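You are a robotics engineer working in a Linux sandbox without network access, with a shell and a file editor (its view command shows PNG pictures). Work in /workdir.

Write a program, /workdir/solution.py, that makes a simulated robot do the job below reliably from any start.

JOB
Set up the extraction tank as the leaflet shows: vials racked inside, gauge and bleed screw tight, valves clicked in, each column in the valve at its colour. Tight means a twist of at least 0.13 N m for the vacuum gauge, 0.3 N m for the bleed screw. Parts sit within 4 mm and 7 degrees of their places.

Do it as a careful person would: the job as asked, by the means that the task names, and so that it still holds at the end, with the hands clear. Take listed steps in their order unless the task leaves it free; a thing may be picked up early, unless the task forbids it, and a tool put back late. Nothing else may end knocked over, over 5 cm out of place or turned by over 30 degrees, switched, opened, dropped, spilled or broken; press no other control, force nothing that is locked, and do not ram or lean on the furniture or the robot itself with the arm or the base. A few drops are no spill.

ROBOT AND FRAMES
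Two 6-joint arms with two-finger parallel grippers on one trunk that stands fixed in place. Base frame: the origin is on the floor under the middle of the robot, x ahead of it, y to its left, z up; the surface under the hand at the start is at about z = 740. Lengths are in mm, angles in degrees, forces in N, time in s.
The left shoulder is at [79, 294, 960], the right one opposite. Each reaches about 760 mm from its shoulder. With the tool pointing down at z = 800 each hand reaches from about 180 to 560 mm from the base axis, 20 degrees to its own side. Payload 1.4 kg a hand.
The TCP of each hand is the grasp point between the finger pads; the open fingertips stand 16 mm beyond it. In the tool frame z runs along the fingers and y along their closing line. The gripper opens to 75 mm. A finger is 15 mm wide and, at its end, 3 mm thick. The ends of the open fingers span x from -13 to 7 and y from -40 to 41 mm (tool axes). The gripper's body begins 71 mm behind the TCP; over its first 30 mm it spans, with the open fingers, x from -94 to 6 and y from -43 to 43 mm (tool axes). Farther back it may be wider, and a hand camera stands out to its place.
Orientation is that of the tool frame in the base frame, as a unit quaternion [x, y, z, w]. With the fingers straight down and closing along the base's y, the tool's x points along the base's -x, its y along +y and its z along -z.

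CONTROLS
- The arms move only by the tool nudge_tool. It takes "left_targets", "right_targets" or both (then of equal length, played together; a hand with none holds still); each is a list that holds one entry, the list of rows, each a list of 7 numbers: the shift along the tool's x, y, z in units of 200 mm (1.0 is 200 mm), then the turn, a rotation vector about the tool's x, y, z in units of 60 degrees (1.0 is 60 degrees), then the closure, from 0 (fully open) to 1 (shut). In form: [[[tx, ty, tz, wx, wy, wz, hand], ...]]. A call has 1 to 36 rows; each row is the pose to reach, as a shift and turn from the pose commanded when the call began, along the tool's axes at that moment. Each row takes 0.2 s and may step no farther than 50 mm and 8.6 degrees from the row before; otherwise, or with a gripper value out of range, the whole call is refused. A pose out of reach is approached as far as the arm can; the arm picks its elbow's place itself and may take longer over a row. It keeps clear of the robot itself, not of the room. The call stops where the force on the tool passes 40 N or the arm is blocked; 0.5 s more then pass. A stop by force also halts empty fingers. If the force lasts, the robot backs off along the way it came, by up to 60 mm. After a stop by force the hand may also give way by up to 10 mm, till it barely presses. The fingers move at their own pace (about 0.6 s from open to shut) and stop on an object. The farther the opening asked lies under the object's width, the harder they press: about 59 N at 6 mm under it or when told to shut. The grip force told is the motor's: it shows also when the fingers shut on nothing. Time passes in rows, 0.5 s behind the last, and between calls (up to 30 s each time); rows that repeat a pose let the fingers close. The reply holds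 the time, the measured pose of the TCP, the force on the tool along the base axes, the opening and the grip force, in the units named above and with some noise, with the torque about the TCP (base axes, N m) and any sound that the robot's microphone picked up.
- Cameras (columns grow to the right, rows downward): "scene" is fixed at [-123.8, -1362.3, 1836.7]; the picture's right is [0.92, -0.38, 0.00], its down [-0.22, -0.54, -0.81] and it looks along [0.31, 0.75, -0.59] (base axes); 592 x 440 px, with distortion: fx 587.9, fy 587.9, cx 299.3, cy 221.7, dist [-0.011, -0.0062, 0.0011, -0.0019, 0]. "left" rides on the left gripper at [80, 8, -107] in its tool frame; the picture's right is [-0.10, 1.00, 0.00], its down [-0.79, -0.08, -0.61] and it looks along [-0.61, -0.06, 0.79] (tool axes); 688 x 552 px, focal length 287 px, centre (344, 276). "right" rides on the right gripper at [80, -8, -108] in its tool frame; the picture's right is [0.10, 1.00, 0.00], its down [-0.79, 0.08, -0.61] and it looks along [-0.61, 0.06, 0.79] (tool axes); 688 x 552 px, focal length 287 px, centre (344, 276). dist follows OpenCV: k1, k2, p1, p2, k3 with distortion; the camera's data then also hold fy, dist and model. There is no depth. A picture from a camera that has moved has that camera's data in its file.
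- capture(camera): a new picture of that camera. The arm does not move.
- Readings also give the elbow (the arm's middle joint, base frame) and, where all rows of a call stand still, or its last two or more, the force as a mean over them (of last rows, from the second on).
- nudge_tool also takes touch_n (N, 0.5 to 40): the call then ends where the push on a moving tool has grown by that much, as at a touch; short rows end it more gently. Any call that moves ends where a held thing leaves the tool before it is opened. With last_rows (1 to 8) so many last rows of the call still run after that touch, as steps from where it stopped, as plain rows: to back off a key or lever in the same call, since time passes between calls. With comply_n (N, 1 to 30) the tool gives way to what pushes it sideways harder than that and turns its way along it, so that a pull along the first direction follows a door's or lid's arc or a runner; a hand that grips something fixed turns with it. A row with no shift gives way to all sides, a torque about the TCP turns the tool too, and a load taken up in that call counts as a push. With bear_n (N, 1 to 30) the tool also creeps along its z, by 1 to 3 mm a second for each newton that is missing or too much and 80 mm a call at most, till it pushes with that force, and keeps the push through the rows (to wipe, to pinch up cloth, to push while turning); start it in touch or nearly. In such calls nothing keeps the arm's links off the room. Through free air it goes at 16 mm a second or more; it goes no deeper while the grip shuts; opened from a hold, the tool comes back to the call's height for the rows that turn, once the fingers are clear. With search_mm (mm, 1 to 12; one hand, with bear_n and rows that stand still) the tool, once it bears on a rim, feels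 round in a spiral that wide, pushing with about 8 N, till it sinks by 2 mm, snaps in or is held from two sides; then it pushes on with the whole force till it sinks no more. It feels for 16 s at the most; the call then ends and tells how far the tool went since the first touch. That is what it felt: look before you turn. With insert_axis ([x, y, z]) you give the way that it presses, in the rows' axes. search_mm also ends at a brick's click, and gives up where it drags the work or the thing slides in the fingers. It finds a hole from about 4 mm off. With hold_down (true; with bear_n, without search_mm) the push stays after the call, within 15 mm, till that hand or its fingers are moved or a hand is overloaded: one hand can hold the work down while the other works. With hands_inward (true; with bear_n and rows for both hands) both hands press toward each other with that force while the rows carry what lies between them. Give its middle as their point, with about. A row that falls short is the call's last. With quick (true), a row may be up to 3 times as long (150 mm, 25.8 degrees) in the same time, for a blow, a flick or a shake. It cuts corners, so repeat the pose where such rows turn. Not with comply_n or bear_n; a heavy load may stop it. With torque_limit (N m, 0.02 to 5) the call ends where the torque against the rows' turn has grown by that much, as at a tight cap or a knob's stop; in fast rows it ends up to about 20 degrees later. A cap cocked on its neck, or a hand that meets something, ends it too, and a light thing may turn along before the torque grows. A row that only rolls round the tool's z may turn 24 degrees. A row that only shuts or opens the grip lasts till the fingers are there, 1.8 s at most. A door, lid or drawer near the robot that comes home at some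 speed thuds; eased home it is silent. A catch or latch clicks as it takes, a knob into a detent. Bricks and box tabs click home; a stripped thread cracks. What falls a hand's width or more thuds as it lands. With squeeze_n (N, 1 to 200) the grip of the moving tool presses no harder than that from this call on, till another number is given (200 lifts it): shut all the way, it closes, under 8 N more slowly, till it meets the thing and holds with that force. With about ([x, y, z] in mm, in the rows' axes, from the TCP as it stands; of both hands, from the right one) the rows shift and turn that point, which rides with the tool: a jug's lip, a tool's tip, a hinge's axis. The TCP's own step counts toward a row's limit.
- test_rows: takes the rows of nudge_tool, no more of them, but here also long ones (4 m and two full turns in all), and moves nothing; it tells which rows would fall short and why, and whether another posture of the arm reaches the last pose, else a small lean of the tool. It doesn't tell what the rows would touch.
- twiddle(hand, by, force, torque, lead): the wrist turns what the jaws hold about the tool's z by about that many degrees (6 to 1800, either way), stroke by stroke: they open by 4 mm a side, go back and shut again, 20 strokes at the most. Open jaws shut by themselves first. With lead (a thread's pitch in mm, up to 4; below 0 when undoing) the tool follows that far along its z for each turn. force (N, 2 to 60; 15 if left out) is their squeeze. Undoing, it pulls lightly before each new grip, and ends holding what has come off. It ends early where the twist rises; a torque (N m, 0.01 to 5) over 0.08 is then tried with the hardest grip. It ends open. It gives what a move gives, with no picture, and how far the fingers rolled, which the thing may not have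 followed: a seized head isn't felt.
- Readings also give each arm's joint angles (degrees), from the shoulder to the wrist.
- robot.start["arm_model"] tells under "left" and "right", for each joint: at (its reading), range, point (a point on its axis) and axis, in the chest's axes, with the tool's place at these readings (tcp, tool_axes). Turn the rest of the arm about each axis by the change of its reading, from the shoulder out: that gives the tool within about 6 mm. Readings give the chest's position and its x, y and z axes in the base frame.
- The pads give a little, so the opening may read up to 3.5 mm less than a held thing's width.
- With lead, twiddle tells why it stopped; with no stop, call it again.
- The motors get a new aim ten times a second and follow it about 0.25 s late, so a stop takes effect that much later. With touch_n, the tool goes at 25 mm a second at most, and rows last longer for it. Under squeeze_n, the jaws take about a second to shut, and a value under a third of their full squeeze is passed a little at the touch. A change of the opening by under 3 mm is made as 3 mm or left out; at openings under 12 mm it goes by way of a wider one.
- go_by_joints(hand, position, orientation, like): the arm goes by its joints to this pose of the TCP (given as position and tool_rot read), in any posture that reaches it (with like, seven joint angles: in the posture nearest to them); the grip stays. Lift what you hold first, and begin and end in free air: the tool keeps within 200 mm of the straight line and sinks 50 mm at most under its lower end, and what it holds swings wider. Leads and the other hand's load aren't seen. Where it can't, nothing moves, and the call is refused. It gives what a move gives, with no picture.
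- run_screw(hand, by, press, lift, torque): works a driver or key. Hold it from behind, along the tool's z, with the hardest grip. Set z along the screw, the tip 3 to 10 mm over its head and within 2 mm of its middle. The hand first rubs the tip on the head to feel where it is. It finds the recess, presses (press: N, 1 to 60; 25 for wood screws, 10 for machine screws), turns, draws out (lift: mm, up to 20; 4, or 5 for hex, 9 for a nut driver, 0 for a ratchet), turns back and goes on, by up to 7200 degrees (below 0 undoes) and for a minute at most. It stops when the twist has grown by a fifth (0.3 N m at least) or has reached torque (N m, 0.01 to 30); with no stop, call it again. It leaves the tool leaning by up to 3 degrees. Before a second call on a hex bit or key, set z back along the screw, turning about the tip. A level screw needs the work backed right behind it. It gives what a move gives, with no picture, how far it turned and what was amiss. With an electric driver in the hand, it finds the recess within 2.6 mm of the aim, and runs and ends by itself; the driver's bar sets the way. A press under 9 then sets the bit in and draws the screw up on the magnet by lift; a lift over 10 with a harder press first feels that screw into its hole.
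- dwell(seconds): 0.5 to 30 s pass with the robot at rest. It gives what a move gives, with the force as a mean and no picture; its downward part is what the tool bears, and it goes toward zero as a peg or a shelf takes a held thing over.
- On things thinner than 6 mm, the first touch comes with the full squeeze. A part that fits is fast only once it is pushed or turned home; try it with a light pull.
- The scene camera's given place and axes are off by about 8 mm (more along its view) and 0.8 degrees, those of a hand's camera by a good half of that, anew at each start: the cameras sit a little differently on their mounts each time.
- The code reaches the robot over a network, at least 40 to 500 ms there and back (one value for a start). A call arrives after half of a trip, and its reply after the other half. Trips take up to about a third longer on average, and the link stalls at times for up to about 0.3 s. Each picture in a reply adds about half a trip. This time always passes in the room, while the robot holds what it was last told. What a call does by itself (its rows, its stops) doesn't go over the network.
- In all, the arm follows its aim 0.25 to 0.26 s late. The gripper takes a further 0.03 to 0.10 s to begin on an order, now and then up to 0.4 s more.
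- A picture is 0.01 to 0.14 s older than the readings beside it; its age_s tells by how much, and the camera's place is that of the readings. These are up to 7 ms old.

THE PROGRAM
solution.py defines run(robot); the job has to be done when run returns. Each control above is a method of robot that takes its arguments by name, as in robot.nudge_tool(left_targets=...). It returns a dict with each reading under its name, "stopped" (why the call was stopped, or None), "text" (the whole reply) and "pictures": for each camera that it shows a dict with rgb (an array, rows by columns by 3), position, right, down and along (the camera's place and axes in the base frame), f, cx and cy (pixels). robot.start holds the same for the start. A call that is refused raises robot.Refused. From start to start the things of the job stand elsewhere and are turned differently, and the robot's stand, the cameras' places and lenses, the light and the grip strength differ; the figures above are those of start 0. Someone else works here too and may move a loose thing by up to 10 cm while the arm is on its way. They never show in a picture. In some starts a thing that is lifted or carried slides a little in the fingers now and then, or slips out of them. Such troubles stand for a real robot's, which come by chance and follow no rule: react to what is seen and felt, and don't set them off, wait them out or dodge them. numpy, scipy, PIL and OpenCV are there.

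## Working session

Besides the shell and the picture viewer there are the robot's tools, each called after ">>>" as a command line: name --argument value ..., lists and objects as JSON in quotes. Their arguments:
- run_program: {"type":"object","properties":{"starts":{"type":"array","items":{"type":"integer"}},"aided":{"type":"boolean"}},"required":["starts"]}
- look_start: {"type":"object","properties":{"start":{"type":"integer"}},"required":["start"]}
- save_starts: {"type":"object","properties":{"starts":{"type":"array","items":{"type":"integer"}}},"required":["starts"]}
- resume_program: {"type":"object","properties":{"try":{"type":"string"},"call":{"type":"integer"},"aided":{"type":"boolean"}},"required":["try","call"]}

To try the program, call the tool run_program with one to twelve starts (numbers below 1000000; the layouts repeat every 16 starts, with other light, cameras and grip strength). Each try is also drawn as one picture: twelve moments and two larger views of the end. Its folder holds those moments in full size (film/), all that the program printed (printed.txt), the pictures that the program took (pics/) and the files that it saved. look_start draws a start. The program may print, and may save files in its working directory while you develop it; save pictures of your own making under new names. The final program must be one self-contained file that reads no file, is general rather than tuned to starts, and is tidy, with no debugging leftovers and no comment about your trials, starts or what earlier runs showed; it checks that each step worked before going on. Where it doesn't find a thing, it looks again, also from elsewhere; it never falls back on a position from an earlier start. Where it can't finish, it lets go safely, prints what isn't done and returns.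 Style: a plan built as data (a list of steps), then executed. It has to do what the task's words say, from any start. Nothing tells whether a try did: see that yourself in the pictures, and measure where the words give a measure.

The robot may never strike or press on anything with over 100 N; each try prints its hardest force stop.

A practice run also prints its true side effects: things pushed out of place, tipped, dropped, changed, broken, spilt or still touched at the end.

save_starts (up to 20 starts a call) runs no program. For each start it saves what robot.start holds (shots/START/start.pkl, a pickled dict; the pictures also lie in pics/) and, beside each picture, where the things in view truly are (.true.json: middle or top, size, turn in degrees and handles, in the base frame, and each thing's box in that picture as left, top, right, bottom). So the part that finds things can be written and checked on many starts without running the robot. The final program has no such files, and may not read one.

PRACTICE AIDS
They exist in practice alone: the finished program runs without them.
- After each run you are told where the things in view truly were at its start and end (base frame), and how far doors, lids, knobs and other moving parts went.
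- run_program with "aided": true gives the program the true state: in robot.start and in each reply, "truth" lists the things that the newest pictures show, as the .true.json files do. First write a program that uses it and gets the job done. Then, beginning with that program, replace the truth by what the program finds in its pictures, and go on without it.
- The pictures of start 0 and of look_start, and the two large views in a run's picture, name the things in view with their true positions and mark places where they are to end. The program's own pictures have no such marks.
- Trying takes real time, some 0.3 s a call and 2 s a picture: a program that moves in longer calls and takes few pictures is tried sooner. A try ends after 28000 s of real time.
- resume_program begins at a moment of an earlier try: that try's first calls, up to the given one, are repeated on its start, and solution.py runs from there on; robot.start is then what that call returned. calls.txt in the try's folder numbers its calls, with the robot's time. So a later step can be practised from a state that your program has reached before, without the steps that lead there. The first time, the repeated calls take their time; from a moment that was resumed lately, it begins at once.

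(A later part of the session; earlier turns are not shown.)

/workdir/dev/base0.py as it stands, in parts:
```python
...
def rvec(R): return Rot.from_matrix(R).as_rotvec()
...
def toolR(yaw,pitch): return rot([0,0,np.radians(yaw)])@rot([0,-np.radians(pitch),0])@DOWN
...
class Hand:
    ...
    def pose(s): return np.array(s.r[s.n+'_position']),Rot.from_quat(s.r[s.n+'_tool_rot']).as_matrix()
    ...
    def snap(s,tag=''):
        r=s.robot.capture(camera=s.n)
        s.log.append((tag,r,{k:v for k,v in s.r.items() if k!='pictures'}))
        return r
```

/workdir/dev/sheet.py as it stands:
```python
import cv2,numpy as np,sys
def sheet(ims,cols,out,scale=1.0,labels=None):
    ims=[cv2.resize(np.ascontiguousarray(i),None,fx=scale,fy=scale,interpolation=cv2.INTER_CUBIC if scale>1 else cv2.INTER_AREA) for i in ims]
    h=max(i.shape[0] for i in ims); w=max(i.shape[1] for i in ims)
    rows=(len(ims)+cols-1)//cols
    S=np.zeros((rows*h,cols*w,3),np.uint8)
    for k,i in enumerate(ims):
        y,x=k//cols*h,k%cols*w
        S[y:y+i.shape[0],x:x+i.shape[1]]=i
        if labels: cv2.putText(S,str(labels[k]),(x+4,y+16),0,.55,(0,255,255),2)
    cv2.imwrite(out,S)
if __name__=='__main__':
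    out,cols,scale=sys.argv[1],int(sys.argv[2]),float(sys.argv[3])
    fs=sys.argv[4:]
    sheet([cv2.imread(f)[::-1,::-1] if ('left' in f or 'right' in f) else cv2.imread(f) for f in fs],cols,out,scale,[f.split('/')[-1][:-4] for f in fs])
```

View /workdir/v/a.png

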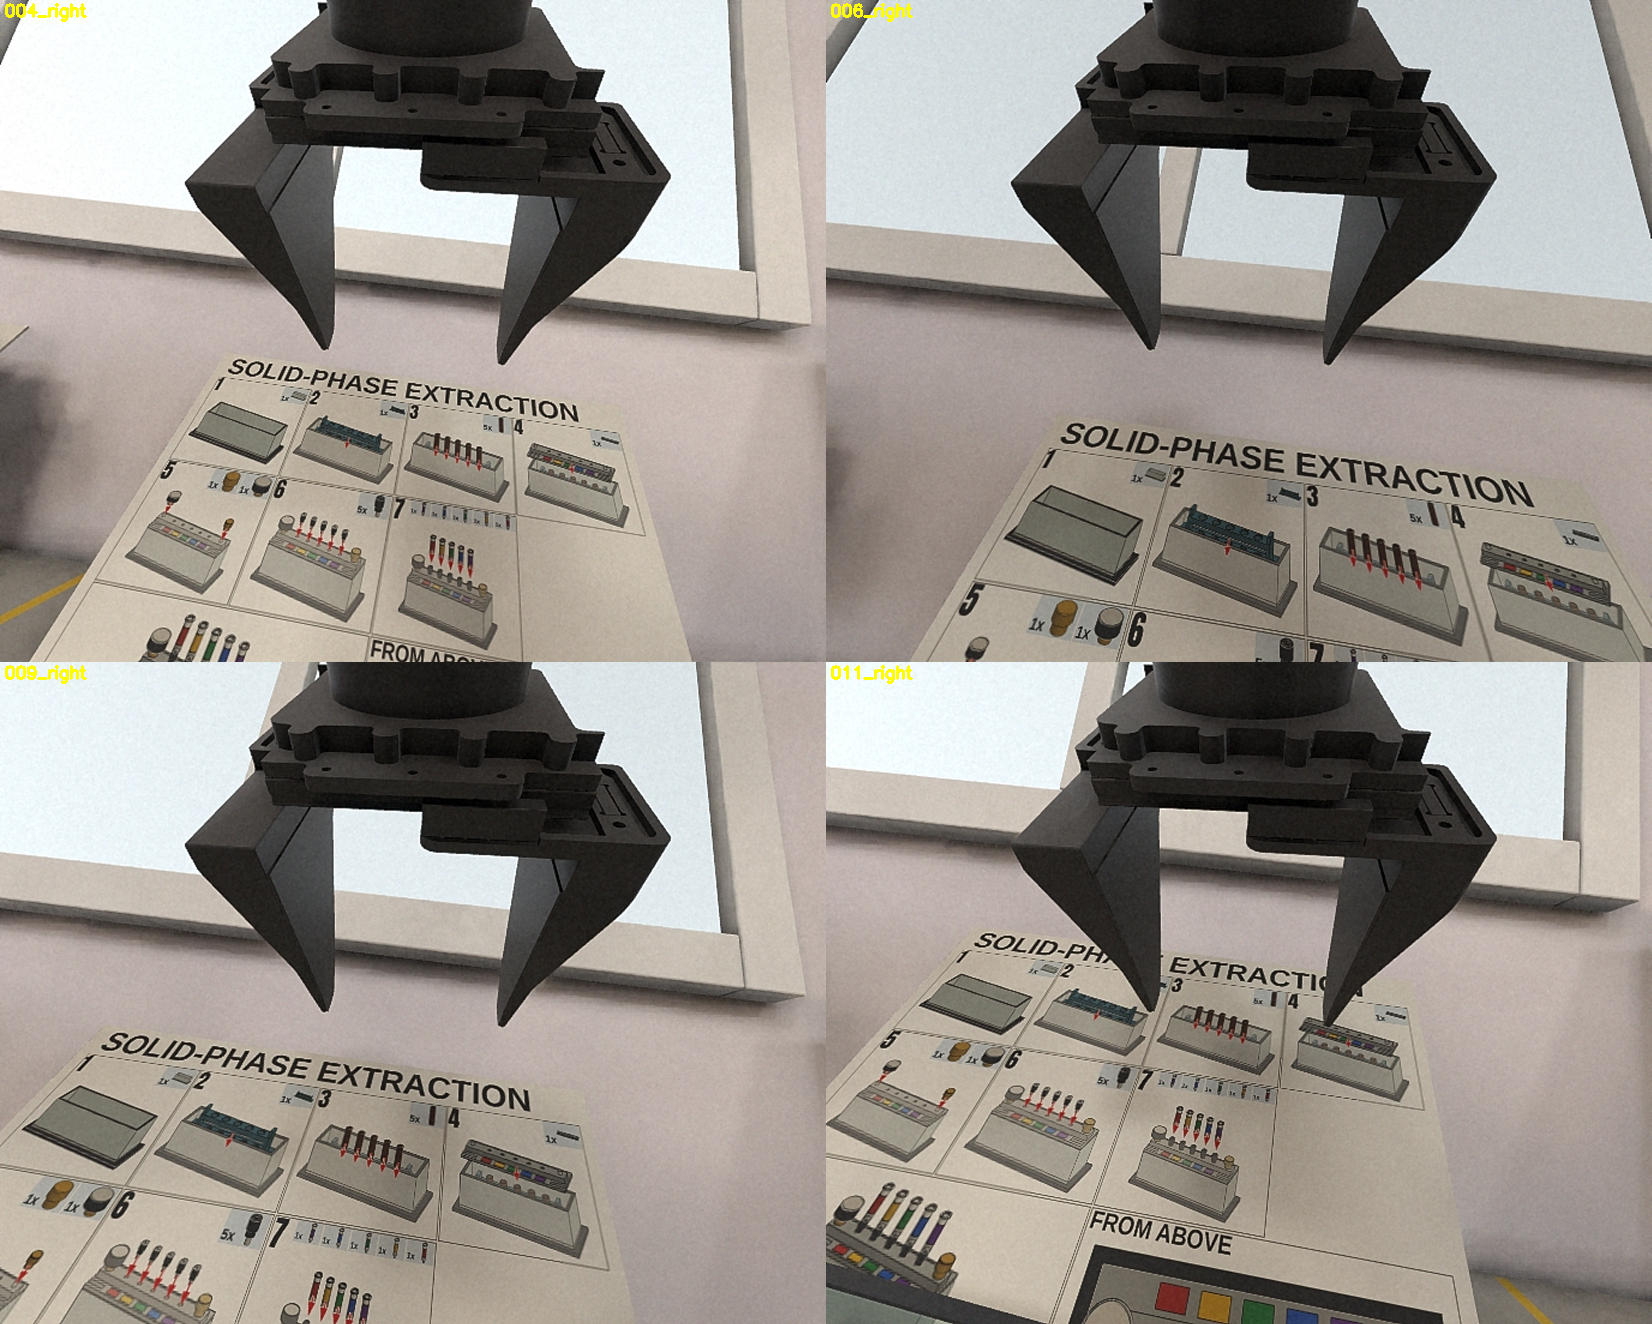

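View /workdir/v/b.png

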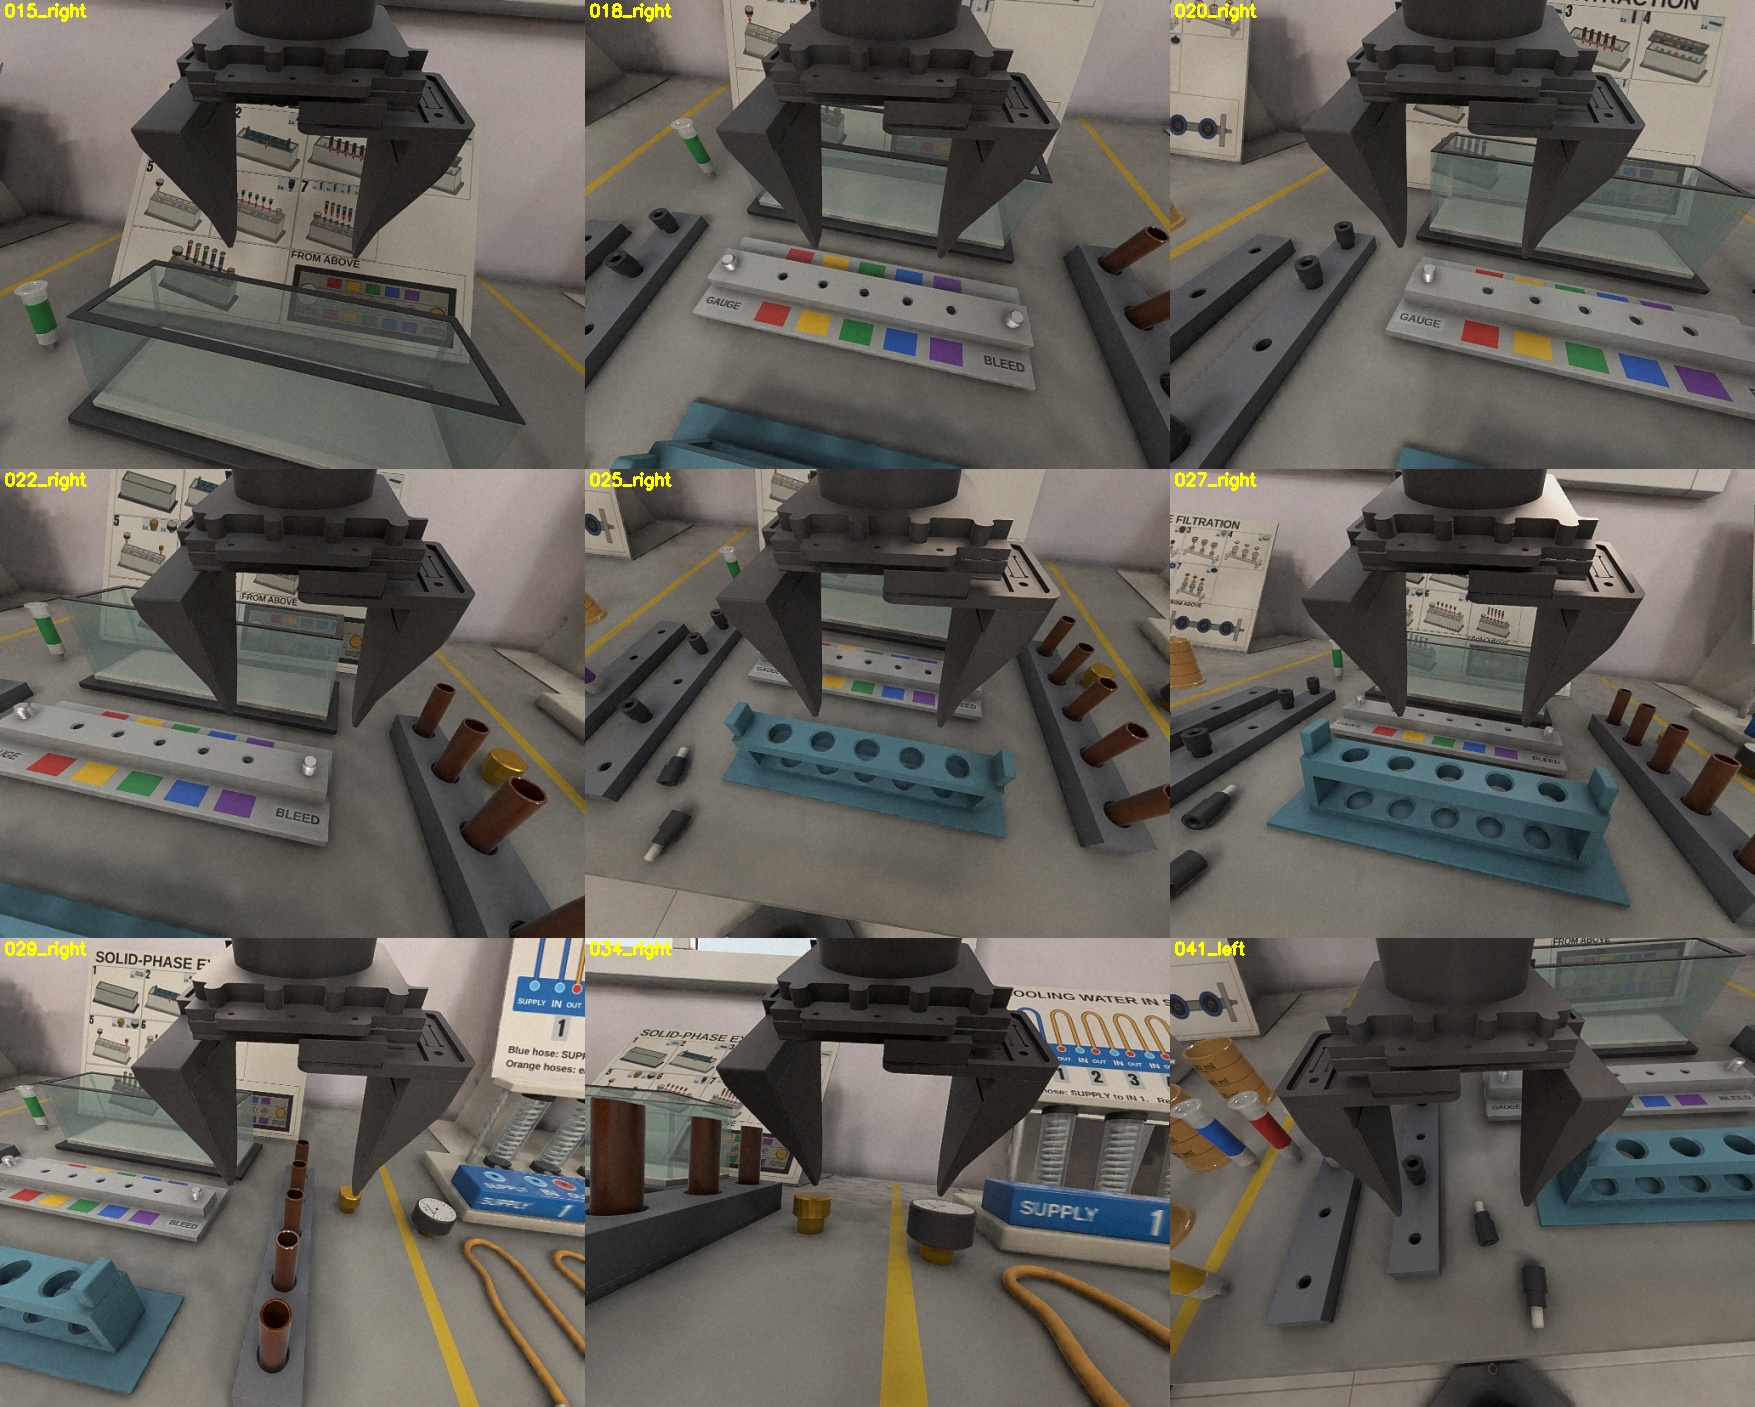

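```bash
cd /workdir; cat >> dev/base0.py <<'EOF'
def both(A,pa,Ra,B,pb,Rb,ga=None,gb=None,step=35,astep=8,hold=0,**kw):
    sp=[];n=1
    for h,p,R,g in ((A,pa,Ra,ga),(B,pb,Rb,gb)):
        p=np.array(p,float); d=h.cR.T@(p-h.cp); w=np.degrees(rvec(h.cR.T@R))
        n=int(max(n,np.ceil(np.linalg.norm(d)/step),np.ceil(np.linalg.norm(w)/astep))); sp.append((h,p,R,d,w,h.g if g is None else g))
    a={}
    for h,p,R,d,w,g in sp:
        rows=[[float(x) for x in (*(d*k/n/200),*(w*k/n/60),g)] for k in range(1,n+1)]
        a[h.n+'_targets']=[rows+[rows[-1]]*hold]
    t=time.time()
    r=A.robot.nudge_tool(**a,**kw)
    for h,p,R,d,w,g in sp:
        h.r=r; h.cp,h.cR,h.g=p,R,g; a,b=h.pose()
        print(h.n,'move',p,'err',a-p,np.degrees(rvec(b@R.T)),'F',r[h.n+'_contact_force'],'stop',r['stopped'],'t',r['clock'],round(time.time()-t,2))
    return r
EOF
cat dev/base0.py > solution.py; cat >> solution.py <<'EOF'
def run(robot):
    t0=time.time(); print('wall',t0)
    R=Hand(robot,'right'); L=Hand(robot,'left')
    def two(pl,al,pr,ar,gl=None,gr=None,which='lr',hold=0):
        both(L,pl,toolR(*al),R,pr,toolR(*ar),gl,gr,hold=hold)
        t=time.time()
        if 'l' in which: L.snap()
        if 'r' in which: R.snap()
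        print('snap',time.time()-t)
    two([380,200,960],(0,0),[380,-120,960],(0,0),1,1)
    two([470,200,940],(0,10),[470,-120,940],(0,10))
    two([580,150,960],(0,25),[580,-150,960],(0,25))
    two([450,250,900],(-40,10),[450,-50,900],(30,10))
    two([400,60,900],(-50,10),[420,-330,900],(50,0))
    two([400,-60,920],(-30,20),[450,-420,880],(0,0))
    two([480,-100,900],(-30,35),[500,-450,900],(-20,15))
    two([330,-30,900],(0,0),[330,-380,900],(80,0))
    two([330,100,860],(-90,0),[330,-250,880],(100,0))
    two([330,250,880],(40,0),[400,-150,870],(-50,0))
    two([300,200,1000],(0,0),[350,-150,880],(0,40),0,0)
    two([330,110,1000],(0,0),[330,-30,950],(90,25),0,0,'r')
    two([330,110,1000],(-90,0),[330,-50,950],(90,25),0,0,'r')
    two([330,110,1000],(-45,0),[330,-50,950],(90,25),0,0,'r')
    for g in (0,.4,.7,.8,1):
        two([500,200,1100],(0,70),[500,-200,1100],(0,70),g,g,hold=4)
    pickle.dump(R.log+L.log,open('log.pkl','wb'))
    print('wall',time.time(),time.time()-t0)
EOF
```

```text
(no output)
```

>>> run_program --starts '[0,2,4,10]'

```text
start 0: the program ran to its end; ended at 46 s after 54 calls; force stops 0; side effects: none; picture: runs/003_start0/film.png
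truly, at the start (base frame, mm): vacuum tank middle [592.0, -125.0, 788.0], turned -94.0 degrees; vial rack middle [350.0, -142.0, 775.0], turned -93.0 degrees; tank lid middle [470.0, -125.0, 758.0], turned -93.0 degrees; collection vial middle [338.0, -340.0, 778.0], turned -90.0 degrees; extraction column middle [411.0, 189.0, 775.0], turned -176.0 degrees; collection vial middle [386.0, -340.0, 778.0], turned -90.0 degrees; extraction column middle [299.0, 201.0, 775.0], turned 143.0 degrees; collection vial middle [434.0, -340.0, 778.0], turned -90.0 degrees; extraction column middle [609.0, 93.0, 775.0], turned -32.0 degrees; collection vial middle [482.0, -339.0, 778.0], turned -90.0 degrees; extraction column middle [407.0, 228.0, 775.0], turned 77.0 degrees; collection vial middle [530.0, -339.0, 778.0], turned -90.0 degrees; extraction column middle [392.0, 139.0, 781.0], turned -89.0 degrees; vacuum gauge middle [487.0, -488.0, 756.0], turned -168.0 degrees; bleed screw middle [508.0, -401.0, 753.0], turned 106.0 degrees; flow valve middle [279.0, -4.0, 747.0], turned 172.0 degrees
truly, at the end (base frame, mm): vacuum tank middle [592.0, -125.0, 788.0], turned -94.0 degrees; vial rack middle [350.0, -142.0, 775.0], turned -93.0 degrees; tank lid middle [470.0, -125.0, 758.0], turned -93.0 degrees; collection vial middle [338.0, -340.0, 778.0], turned -90.0 degrees; extraction column middle [411.0, 189.0, 775.0], turned -176.0 degrees; collection vial middle [386.0, -340.0, 778.0], turned -90.0 degrees; extraction column middle [299.0, 201.0, 775.0], turned 143.0 degrees; collection vial middle [434.0, -340.0, 778.0], turned -90.0 degrees; extraction column middle [609.0, 93.0, 775.0], turned -32.0 degrees; collection vial middle [482.0, -339.0, 778.0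], turned -90.0 degrees; extraction column middle [407.0, 228.0, 775.0], turned 77.0 degrees; collection vial middle [530.0, -339.0, 778.0], turned -90.0 degrees; extraction column middle [392.0, 139.0, 781.0], turned -89.0 degrees; vacuum gauge middle [487.0, -488.0, 756.0], turned -168.0 degrees; bleed screw middle [508.0, -401.0, 753.0], turned 106.0 degrees; flow valve middle [279.0, -4.0, 747.0], turned 172.0 degrees
15
snap 2.139652729034424
left move [330. 250. 880.] err [-5.3  0.9 -0.1] [ 0.2  1.2 -0.8] F [2.2, -0.1, -0.2] stop None t 24.2 5.92
right move [ 400. -150.  870.] err [-0.4  0.3  2.4] [ 0.5 -0.3  0.5] F [2.2, 0.6, 0.2] stop None t 24.2 5.92
snap 2.0628645420074463
left move [ 300.  200. 1000.] err [-3.6  2.4 -3.9] [0.5 1.3 0.7] F [-1.3, 0.2, -2.1] stop None t 26.6 2.99
right move [ 350. -150.  880.] err [-0.6 -0.3 -3. ] [ 0.2  1.  -0.5] F [0.3, -0.4, -0.3] stop None t 26.6 2.99
snap 2.275712013244629
left move [ 330.  110. 1000.] err [-3.8  3.3  1.7] [-0.2  0.  -0.1] F [-1.8, 1.8, -1.6] stop None t 29.7 5.13
right move [330. -30. 950.] err [ 1.2 -3.9  0.5] [-0.1 -0.7 -0.9] F [-3.6, -2.3, -1.0] stop None t 29.7 5.13
snap 1.0044074058532715
left move [ 330.  110. 1000.] err [-3.1  4.1 -2.2] [ 1.1  1.1 15.7] F [0.9, -1.6, 1.0] stop None t 32.6 5.1
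right move [330. -50. 950.] err [-0.9  0.5 -3.4] [-1.4  0.5 -0.5] F [1.9, 2.9, 1.0] stop None t 32.6 5.1
snap 1.3892335891723633
left move [ 330.  110. 1000.] err [-4.7  1.6  2.4] [ 0.   0.  14.1] F [-1.8, 1.1, -1.1] stop None t 34.4 2.45
right move [330. -50. 950.] err [-0.9  0.5 -3.6] [-1.4  0.7 -0.4] F [1.5, 1.4, 0.7] stop None t 34.4 2.45
snap 1.0153274536132812
left move [ 500.  200. 1100.] err [-31.8  39.9  -3.5] [ 0.5  1.6 14.3] F [1.2, -0.7, 0.7] stop None t 38.5 5.64
right move [ 500. -200. 1100.] err [-4.8  3.4 -4.1] [-0.3  1.   1.3] F [-1.5, -0.4, -1.2] stop None t 38.5 5.64
snap 2.026838779449463
left move [ 500.  200. 1100.] err [-32.2  40.6  -3.4] [ 0.7  1.5 14.5] F [1.3, -0.6, -0.5] stop None t 40.5 2.8
right move [ 500. -200. 1100.] err [-3.   3.8 -0.9] [-0.2  0.1  1. ] F [-1.2, 0.6, -0.3] stop None t 40.5 2.8
snap 1.6022560596466064
left move [ 500.  200. 1100.] err [-32.3  40.7  -3.3] [ 0.7  1.5 14.5] F [0.9, 0.0, 1.0] stop None t 42.4 2.73
right move [ 500. -200. 1100.] err [-2.3  3.4 -1.3] [-0.2  0.1  0.9] F [-1.6, 0.0, -0.7] stop None t 42.4 2.73
snap 1.6796972751617432
left move [ 500.  200. 1100.] err [-32.3  40.8  -3.4] [ 0.7  1.5 14.5] F [1.9, 0.1, 0.4] stop None t 44.3 2.56
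right move [ 500. -200. 1100.] err [-2.2  3.5 -1.1] [0.1 0.1 0.9] F [-1.2, -0.1, -0.9] stop None t 44.3 2.56
snap 2.0797417163848877
left move [ 500.  200. 1100.] err [-32.4  40.9  -3.4] [ 0.7  1.5 14.5] F [2.7, -0.4, 0.5] stop None t 46.3 2.46
right move [ 500. -200. 1100.] err [-2.1  2.9 -0.9] [-0.1  0.1  0.6] F [-1.0, -1.4, -1.1] stop None t 46.3 2.46
snap 1.8299267292022705
wall 1798451243.1164982 98.68935108184814

start 2: the program ran to its end; ended at 62 s after 54 calls; force stops 0; side effects: none; picture: runs/003_start2/film.png
truly, at the start (base frame, mm): vacuum tank middle [488.0, -18.0, 788.0], turned -88.0 degrees; vial rack middle [250.0, -12.0, 775.0], turned -89.0 degrees; tank lid middle [344.0, -30.0, 758.0], turned -87.0 degrees; collection vial middle [231.0, -211.0, 778.0], turned -89.0 degrees; extraction column middle [511.0, 214.0, 775.0], turned 90.0 degrees; collection vial middle [279.0, -210.0, 778.0], turned -89.0 degrees; extraction column middle [234.0, 300.0, 775.0], turned 59.0 degrees; collection vial middle [327.0, -209.0, 778.0], turned -89.0 degrees; extraction column middle [401.0, 298.0, 775.0], turned 152.0 degrees; collection vial middle [375.0, -208.0, 778.0], turned -89.0 degrees; extraction column middle [273.0, 325.0, 775.0], turned 76.0 degrees; collection vial middle [423.0, -207.0, 778.0], turned -89.0 degrees; extraction column middle [353.0, 310.0, 775.0], turned 51.0 degrees; vacuum gauge middle [397.0, -374.0, 756.0], turned 82.0 degrees; bleed screw middle [372.0, -267.0, 753.0], turned -30.0 degrees; flow valve middle [212.0, 197.0, 747.0], turned 12.0 degrees
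truly, at the end (base frame, mm): vacuum tank middle [488.0, -18.0, 788.0], turned -88.0 degrees; vial rack middle [250.0, -12.0, 775.0], turned -89.0 degrees; tank lid middle [344.0, -30.0, 758.0], turned -87.0 degrees; collection vial middle [231.0, -211.0, 778.0], turned -89.0 degrees; extraction column middle [511.0, 214.0, 775.0], turned 90.0 degrees; collection vial middle [279.0, -210.0, 778.0], turned -89.0 degrees; extraction column middle [234.0, 300.0, 775.0], turned 59.0 degrees; collection vial middle [327.0, -209.0, 778.0], turned -89.0 degrees; extraction column middle [401.0, 298.0, 775.0], turned 152.0 degrees; collection vial middle [375.0, -208.0, 778.0], turned -89.0 degrees; extraction column middle [273.0, 325.0, 775.0], turned 76.0 degrees; collection vial middle [423.0, -207.0, 778.0], turned -89.0 degrees; extraction column middle [353.0, 310.0, 775.0], turned 51.0 degrees; vacuum gauge middle [397.0, -374.0, 756.0], turned 82.0 degrees; bleed screw middle [372.0, -267.0, 753.0], turned -30.0 degrees; flow valve middle [212.0, 197.0, 747.0], turned 12.0 degrees
71415615081787
left move [330. 250. 880.] err [-5.6  2.6 -0.8] [ 0.5  1.3 -0.8] F [2.3, -0.3, -0.3] stop None t 32.3 6.73
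right move [ 400. -150.  870.] err [-7.8  2.6  3. ] [0.7 0.2 0.7] F [-0.3, -1.3, 0.2] stop None t 32.3 6.73
snap 3.3070738315582275
left move [ 300.  200. 1000.] err [-3.9  3.4 -5. ] [0.3 1.3 0.7] F [0.2, 0.2, -0.8] stop None t 35.7 3.37
right move [ 350. -150.  880.] err [-8.4  0.  -1.6] [ 0.   1.7 -0.4] F [2.2, 0.8, -0.7] stop None t 35.7 3.37
snap 2.663540840148926
left move [ 330.  110. 1000.] err [-4.5  3.6  1.5] [-0.3  0.  -0.3] F [-2.9, 1.7, -1.4] stop None t 39.8 4.62
right move [330. -30. 950.] err [-6.  -1.2  2.1] [ 0.3 -0.2 -0.7] F [-3.0, -2.0, -0.9] stop None t 39.8 4.62
snap 1.6920979022979736
left move [ 330.  110. 1000.] err [-3.1  3.6 -1.6] [ 0.9  0.7 13.2] F [2.4, -1.5, 0.5] stop None t 43.1 4.6
right move [330. -50. 950.] err [-8.2  2.4 -2.6] [-1.2  1.4 -0.2] F [2.0, 0.6, 0.4] stop None t 43.1 4.6
snap 1.4254415035247803
left move [ 330.  110. 1000.] err [-6.   2.8  2.6] [ 0.   0.  11.5] F [-3.0, 1.6, -1.3] stop None t 45.6 3.38
right move [330. -50. 950.] err [-8.2  2.3 -2.7] [-1.2  1.4 -0.2] F [1.1, 1.2, 0.3] stop None t 45.6 3.38
snap 1.6235051155090332
left move [ 500.  200. 1100.] err [-26.8  34.2  -4.2] [ 0.8  1.5 11.3] F [0.8, -1.2, 0.9] stop None t 50.2 6.59
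right move [ 500. -200. 1100.] err [-11.    4.3  -4.9] [-0.7  1.6  0.9] F [-1.0, -0.9, -0.4] stop None t 50.2 6.59
snap 2.6952052116394043
left move [ 500.  200. 1100.] err [-26.7  34.3  -4.1] [ 0.6  1.5 11.4] F [1.4, -0.8, 0.0] stop None t 53.0 3.52
right move [ 500. -200. 1100.] err [-10.8   4.2  -4.6] [-0.3  1.5  0.6] F [-0.8, 0.1, -0.3] stop None t 53.0 3.52
snap 2.821617841720581
left move [ 500.  200. 1100.] err [-26.9  34.8  -3.9] [ 0.8  1.4 11.7] F [0.8, -1.1, 1.3] stop None t 55.7 3.82
right move [ 500. -200. 1100.] err [-10.3   3.9  -3.6] [-0.3  1.3  0.6] F [-0.8, -0.4, -0.1] stop None t 55.7 3.82
snap 2.952775478363037
left move [ 500.  200. 1100.] err [-26.7  35.3  -3.8] [ 0.7  1.2 11.7] F [0.6, -0.1, 1.0] stop None t 58.5 2.57
right move [ 500. -200. 1100.] err [-9.4  4.2 -2.2] [-0.1  0.9  0.6] F [-0.9, 0.1, -0.1] stop None t 58.5 2.57
snap 2.7198526859283447
left move [ 500.  200. 1100.] err [-26.8  35.3  -4.1] [ 0.7  1.2 11.7] F [1.4, -0.1, -0.3] stop None t 61.4 3.07
right move [ 500. -200. 1100.] err [-9.3  4.2 -2.1] [-0.1  0.9  0.6] F [-0.5, 0.6, -1.1] stop None t 61.4 3.07
snap 2.938948631286621
wall 1798451269.2098005 122.69769811630249

start 4: the program ran to its end; ended at 65 s after 54 calls; force stops 0; side effects: none; picture: runs/003_start4/film.png
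truly, at the start (base frame, mm): vacuum tank middle [501.0, -217.0, 788.0], turned -92.0 degrees; vial rack middle [269.0, -230.0, 775.0], turned -79.0 degrees; tank lid middle [392.0, -220.0, 758.0], turned -90.0 degrees; collection vial middle [269.0, -412.0, 778.0], turned -90.0 degrees; extraction column middle [444.0, 127.0, 775.0], turned 11.0 degrees; collection vial middle [317.0, -412.0, 778.0], turned -90.0 degrees; extraction column middle [242.0, 107.0, 775.0], turned 107.0 degrees; collection vial middle [365.0, -412.0, 778.0], turned -90.0 degrees; extraction column middle [537.0, 115.0, 775.0], turned 146.0 degrees; collection vial middle [413.0, -412.0, 778.0], turned -90.0 degrees; extraction column middle [373.0, 126.0, 775.0], turned 168.0 degrees; collection vial middle [461.0, -412.0, 778.0], turned -90.0 degrees; extraction column middle [365.0, 42.0, 781.0], turned -90.0 degrees; vacuum gauge middle [422.0, -575.0, 756.0], turned -5.0 degrees; bleed screw middle [520.0, -520.0, 753.0], turned 134.0 degrees; flow valve middle [220.0, -25.0, 747.0], turned 43.0 degrees
truly, at the end (base frame, mm): vacuum tank middle [501.0, -217.0, 788.0], turned -92.0 degrees; vial rack middle [281.0, -203.0, 775.0], turned -79.0 degrees; tank lid middle [392.0, -220.0, 758.0], turned -90.0 degrees; collection vial middle [269.0, -412.0, 778.0], turned -90.0 degrees; extraction column middle [444.0, 127.0, 775.0], turned 11.0 degrees; collection vial middle [317.0, -412.0, 778.0], turned -90.0 degrees; extraction column middle [242.0, 107.0, 775.0], turned 107.0 degrees; collection vial middle [365.0, -412.0, 778.0], turned -90.0 degrees; extraction column middle [537.0, 115.0, 775.0], turned 146.0 degrees; collection vial middle [413.0, -412.0, 778.0],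 turned -90.0 degrees; extraction column middle [373.0, 126.0, 775.0], turned 168.0 degrees; collection vial middle [461.0, -412.0, 778.0], turned -90.0 degrees; extraction column middle [365.0, 42.0, 781.0], turned -90.0 degrees; vacuum gauge middle [422.0, -575.0, 756.0], turned -5.0 degrees; bleed screw middle [520.0, -520.0, 753.0], turned 134.0 degrees; flow valve middle [220.0, -25.0, 747.0], turned 43.0 degrees
8711
left move [330. 250. 880.] err [-10.    0.3  -0.3] [ 0.   1.6 -0.7] F [3.0, -0.7, 1.1] stop None t 33.4 6.66
right move [ 400. -150.  870.] err [-12.8   2.5   5.4] [0.3 0.7 0.2] F [-0.5, -0.4, -0.4] stop None t 33.4 6.66
snap 3.5691511631011963
left move [ 300.  200. 1000.] err [-7.4  3.4 -0.4] [0.1 1.3 0.9] F [-0.6, 0.6, -1.4] stop None t 36.9 3.98
right move [ 350. -150.  880.] err [-12.2   1.9  -0.1] [-0.2  2.1 -0.2] F [1.2, 0.4, -0.4] stop None t 36.9 3.98
snap 2.848628520965576
left move [ 330.  110. 1000.] err [-7.9  6.   2.1] [-0.5  0.1 -0.2] F [-1.9, 2.0, -1.6] stop None t 41.1 5.71
right move [330. -30. 950.] err [-9.8  1.5  4.1] [-0.   0.5 -0.6] F [-2.0, -2.1, -1.2] stop None t 41.1 5.71
snap 2.019235372543335
left move [ 330.  110. 1000.] err [19.1 -2.9  1.5] [-2.8 -3.7 13.2] F [9.3, -2.0, 2.5] stop None t 44.9 6.44
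right move [330. -50. 950.] err [-27.4   1.6  -6.1] [-2.   4.4  2.8] F [-5.9, 0.7, -1.1] stop None t 44.9 6.45
snap 1.4160733222961426
left move [ 330.  110. 1000.] err [-6.2  2.   4.5] [-0.1  0.3  7.7] F [-0.3, 0.0, -0.7] stop None t 47.4 3.37
right move [330. -50. 950.] err [-18.2   0.1  -5.2] [-1.2  3.4  1. ] F [0.4, 0.6, 0.0] stop None t 47.4 3.37
snap 1.9940052032470703
left move [ 500.  200. 1100.] err [-20.3  23.7  -4.8] [0.6 2.1 7.6] F [0.3, -0.1, 0.7] stop None t 52.2 7.77
right move [ 500. -200. 1100.] err [-12.6   1.8  -4.8] [-0.5  2.2  0.7] F [-2.1, 0.2, -0.4] stop None t 52.2 7.77
snap 3.2167489528656006
left move [ 500.  200. 1100.] err [-20.3  24.2  -4.8] [0.6 2.  7.8] F [-0.2, 0.3, -0.5] stop None t 55.3 3.42
right move [ 500. -200. 1100.] err [-12.4   1.6  -4.4] [-0.4  2.2  0.7] F [-1.3, 0.2, -1.1] stop None t 55.3 3.42
snap 2.8482301235198975
left move [ 500.  200. 1100.] err [-19.9  24.5  -4.4] [0.6 2.  7.8] F [0.7, 0.3, -0.2] stop None t 58.2 3.29
right move [ 500. -200. 1100.] err [-12.4   1.7  -4. ] [-0.4  2.   0.7] F [-0.9, -1.1, -0.7] stop None t 58.2 3.29
snap 3.3007190227508545
left move [ 500.  200. 1100.] err [-20.   24.5  -4.3] [0.5 2.  7.9] F [0.9, 0.3, 0.1] stop None t 61.1 3.31
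right move [ 500. -200. 1100.] err [-12.2   1.6  -3.8] [-0.3  2.   0.5] F [-1.2, -0.4, 0.0] stop None t 61.1 3.31
snap 2.9002411365509033
left move [ 500.  200. 1100.] err [-20.   24.7  -4.2] [0.5 2.  7.9] F [0.1, 0.1, 0.6] stop None t 64.0 2.88
right move [ 500. -200. 1100.] err [-12.1   1.5  -3.6] [-0.3  2.   0.5] F [-1.4, -0.2, -1.1] stop None t 64.0 2.88
snap 3.3945136070251465
wall 1798451276.0309176 131.9120569229126

start 10: the program ran to its end; ended at 56 s after 54 calls; force stops 0; side effects: none; picture: runs/003_start10/film.png
truly, at the start (base frame, mm): vacuum tank middle [608.0, -79.0, 788.0], turned -91.0 degrees; vial rack middle [313.0, -115.0, 775.0], turned -89.0 degrees; tank lid middle [482.0, -98.0, 758.0], turned -93.0 degrees; collection vial middle [449.0, -367.0, 778.0], turned -80.0 degrees; extraction column middle [519.0, 229.0, 781.0], turned -84.0 degrees; collection vial middle [496.0, -358.0, 778.0], turned -80.0 degrees; extraction column middle [371.0, 273.0, 748.0], turned -168.0 degrees; collection vial middle [543.0, -349.0, 778.0], turned -80.0 degrees; extraction column middle [634.0, 204.0, 775.0], turned 139.0 degrees; collection vial middle [591.0, -341.0, 778.0], turned -80.0 degrees; extraction column middle [320.0, 75.0, 775.0], turned 64.0 degrees; collection vial middle [638.0, -332.0, 778.0], turned -80.0 degrees; extraction column middle [467.0, 285.0, 748.0], turned 4.0 degrees; vacuum gauge middle [321.0, -337.0, 756.0], turned -78.0 degrees; bleed screw middle [507.0, -446.0, 753.0], turned 167.0 degrees; flow valve middle [306.0, 218.0, 747.0], turned 152.0 degrees
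truly, at the end (base frame, mm): vacuum tank middle [608.0, -79.0, 788.0], turned -91.0 degrees; vial rack middle [313.0, -115.0, 775.0], turned -89.0 degrees; tank lid middle [482.0, -98.0, 758.0], turned -93.0 degrees; collection vial middle [449.0, -367.0, 778.0], turned -80.0 degrees; extraction column middle [519.0, 229.0, 781.0], turned -84.0 degrees; collection vial middle [496.0, -358.0, 778.0], turned -80.0 degrees; extraction column middle [371.0, 273.0, 748.0], turned -168.0 degrees; collection vial middle [543.0, -349.0, 778.0], turned -80.0 degrees; extraction column middle [634.0, 204.0, 775.0], turned 139.0 degrees; collection vial middle [591.0, -341.0, 778.0], turned -80.0 degrees; extraction column middle [320.0, 75.0, 775.0], turned 64.0 degrees; collection vial middle [638.0, -332.0, 778.0], turned -80.0 degrees; extraction column middle [467.0, 285.0, 748.0], turned 4.0 degrees; vacuum gauge middle [321.0, -337.0, 756.0], turned -78.0 degrees; bleed screw middle [507.0, -446.0, 753.0], turned 167.0 degrees; flow valve middle [306.0, 218.0, 747.0], turned 152.0 degrees
571014404
left move [330. 250. 880.] err [-3.8  2.5 -0.1] [ 0.2  0.9 -0.5] F [1.4, 0.5, -0.5] stop None t 29.3 7.29
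right move [ 400. -150.  870.] err [-10.7   3.3   4.5] [0.4 0.7 0.1] F [1.4, 0.3, 0.4] stop None t 29.3 7.29
snap 2.61307430267334
left move [ 300.  200. 1000.] err [-4.4  4.3 -1.8] [0.3 1.3 0.5] F [1.5, 0.5, -0.1] stop None t 32.3 3.55
right move [ 350. -150.  880.] err [-10.5   1.5   0. ] [-0.   1.9 -0.3] F [1.6, 0.8, -0.1] stop None t 32.3 3.55
snap 2.29551362991333
left move [ 330.  110. 1000.] err [-6.7  4.7  1.7] [ 0.   0.3 -0.2] F [-3.0, 2.3, -2.2] stop None t 36.0 4.15
right move [330. -30. 950.] err [-7.7 -0.2  2.6] [ 0.1  0.3 -0.9] F [-1.4, -2.8, -1.1] stop None t 36.0 4.15
snap 1.5032289028167725
left move [ 330.  110. 1000.] err [ 4.5 -0.1 -1.4] [-0.3 -1.1 14.1] F [1.9, -1.3, 1.1] stop None t 39.2 4.68
right move [330. -50. 950.] err [-19.2   0.1  -5.2] [-1.2  3.6  1.2] F [0.6, 1.6, 0.0] stop None t 39.2 4.68
snap 1.1493182182312012
left move [ 330.  110. 1000.] err [-7.4  4.   2.6] [ 0.5  0.2 11.8] F [-0.8, -0.1, -0.3] stop None t 41.4 3.76
right move [330. -50. 950.] err [-15.4   0.2  -5.1] [-1.2  2.9  0.4] F [0.9, 0.6, -0.7] stop None t 41.4 3.76
snap 1.5734639167785645
left move [ 500.  200. 1100.] err [-27.5  34.4  -3. ] [ 0.4  1.9 11.6] F [1.6, -0.3, 0.6] stop None t 45.8 5.84
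right move [ 500. -200. 1100.] err [-11.9   4.7  -1.9] [-0.2  1.9  0.9] F [-1.5, 0.2, -0.6] stop None t 45.8 5.84
snap 2.256842851638794
left move [ 500.  200. 1100.] err [-26.9  34.8  -2.3] [ 0.4  1.6 11.8] F [0.0, 0.6, 0.4] stop None t 48.3 3.12
right move [ 500. -200. 1100.] err [-10.8   4.3  -3. ] [-0.4  2.   0.6] F [-1.3, 0.5, -0.9] stop None t 48.3 3.12
snap 2.787945508956909
left move [ 500.  200. 1100.] err [-26.9  35.1  -2.7] [ 0.4  1.5 12. ] F [1.3, -1.3, 1.4] stop None t 50.8 2.71
right move [ 500. -200. 1100.] err [-9.8  4.4 -1.6] [-0.2  1.6  0.7] F [-0.2, -0.1, -0.6] stop None t 50.8 2.71
snap 2.3584890365600586
left move [ 500.  200. 1100.] err [-27.   35.3  -2.6] [ 0.5  1.5 12. ] F [0.9, -0.3, 0.6] stop None t 53.3 3.44
right move [ 500. -200. 1100.] err [-9.8  4.5 -1.5] [-0.2  1.6  0.5] F [1.2, -1.4, -0.5] stop None t 53.3 3.44
snap 2.5034027099609375
left move [ 500.  200. 1100.] err [-26.9  36.5  -2.5] [ 0.4  1.5 12.3] F [0.4, -1.1, 0.0] stop None t 55.8 2.89
right move [ 500. -200. 1100.] err [-9.7  4.6 -1.4] [-0.2  1.6  0.5] F [-0.4, 0.8, -0.4] stop None t 55.8 2.89
snap 2.3128998279571533
wall 1798451256.8330078 112.73562812805176
```

```bash
cd /workdir; ls runs; grep wall runs/*/printed.txt
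```

```text
002_start0
003_start0
003_start10
003_start2
003_start4
runs/003_start0/printed.txt:wall 1798451144.4271479
runs/003_start0/printed.txt:wall 1798451243.1164982 98.68935108184814
runs/003_start10/printed.txt:wall 1798451144.0973802
runs/003_start10/printed.txt:wall 1798451256.8330078 112.73562812805176
runs/003_start2/printed.txt:wall 1798451146.512103
runs/003_start2/printed.txt:wall 1798451269.2098005 122.69769811630249
runs/003_start4/printed.txt:wall 1798451144.1188612
runs/003_start4/printed.txt:wall 1798451276.0309176 131.9120569229126
```

```bash
cd /workdir
cat > dev/ba.py <<'EOF'
import numpy as np,cv2,pickle,sys
from scipy.spatial.transform import Rotation as Rot
from scipy.optimize import least_squares
from scipy.sparse import lil_matrix
def load(run):
    out=[]
    for tag,r,rd in pickle.load(open(f'runs/{run}/log.pkl','rb')):
        n,p=next(iter(r['pictures'].items()))
        R=np.c_[p['right'],p['down'],p['along']]; R=Rot.from_matrix(R).as_matrix()
        out.append(dict(run=run,hand=n,rgb=p['rgb'],R=R,t=np.array(p['position']),q=np.array(rd[n+'_joint angles']),op=rd[n+'_opening'],rd=rd))
    return out
if __name__=='__main__':
    V=load('003_start0')
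    from sheet import sheet
    for i,v in enumerate(V): print(i,v['hand'],v['op'],end='; ')
    sheet([V[i]['rgb'][::-1,::-1,::-1] for i in (11,12,13,14,16,18)],3,'v/a.png',.9)
EOF
python3 dev/ba.py
```

```text
0 right 0.0; 1 right 0.0; 2 right 0.0; 3 right 0.0; 4 right 0.0; 5 right 0.0; 6 right 0.0; 7 right 0.0; 8 right 0.0; 9 right 0.0; 10 right 74.8; 11 right 74.8; 12 right 74.8; 13 right 74.8; 14 right 74.8; 15 right 44.9; 16 right 22.9; 17 right 15.0; 18 right 0.0; 19 left 0.0; 20 left 0.0; 21 left 0.0; 22 left 0.0; 23 left 0.0; 24 left 0.0; 25 left 0.0; 26 left 0.0; 27 left 0.0; 28 left 0.0; 29 left 74.8; 30 left 74.8; 31 left 44.9; 32 left 22.9; 33 left 15.0; 34 left 0.0; 
```

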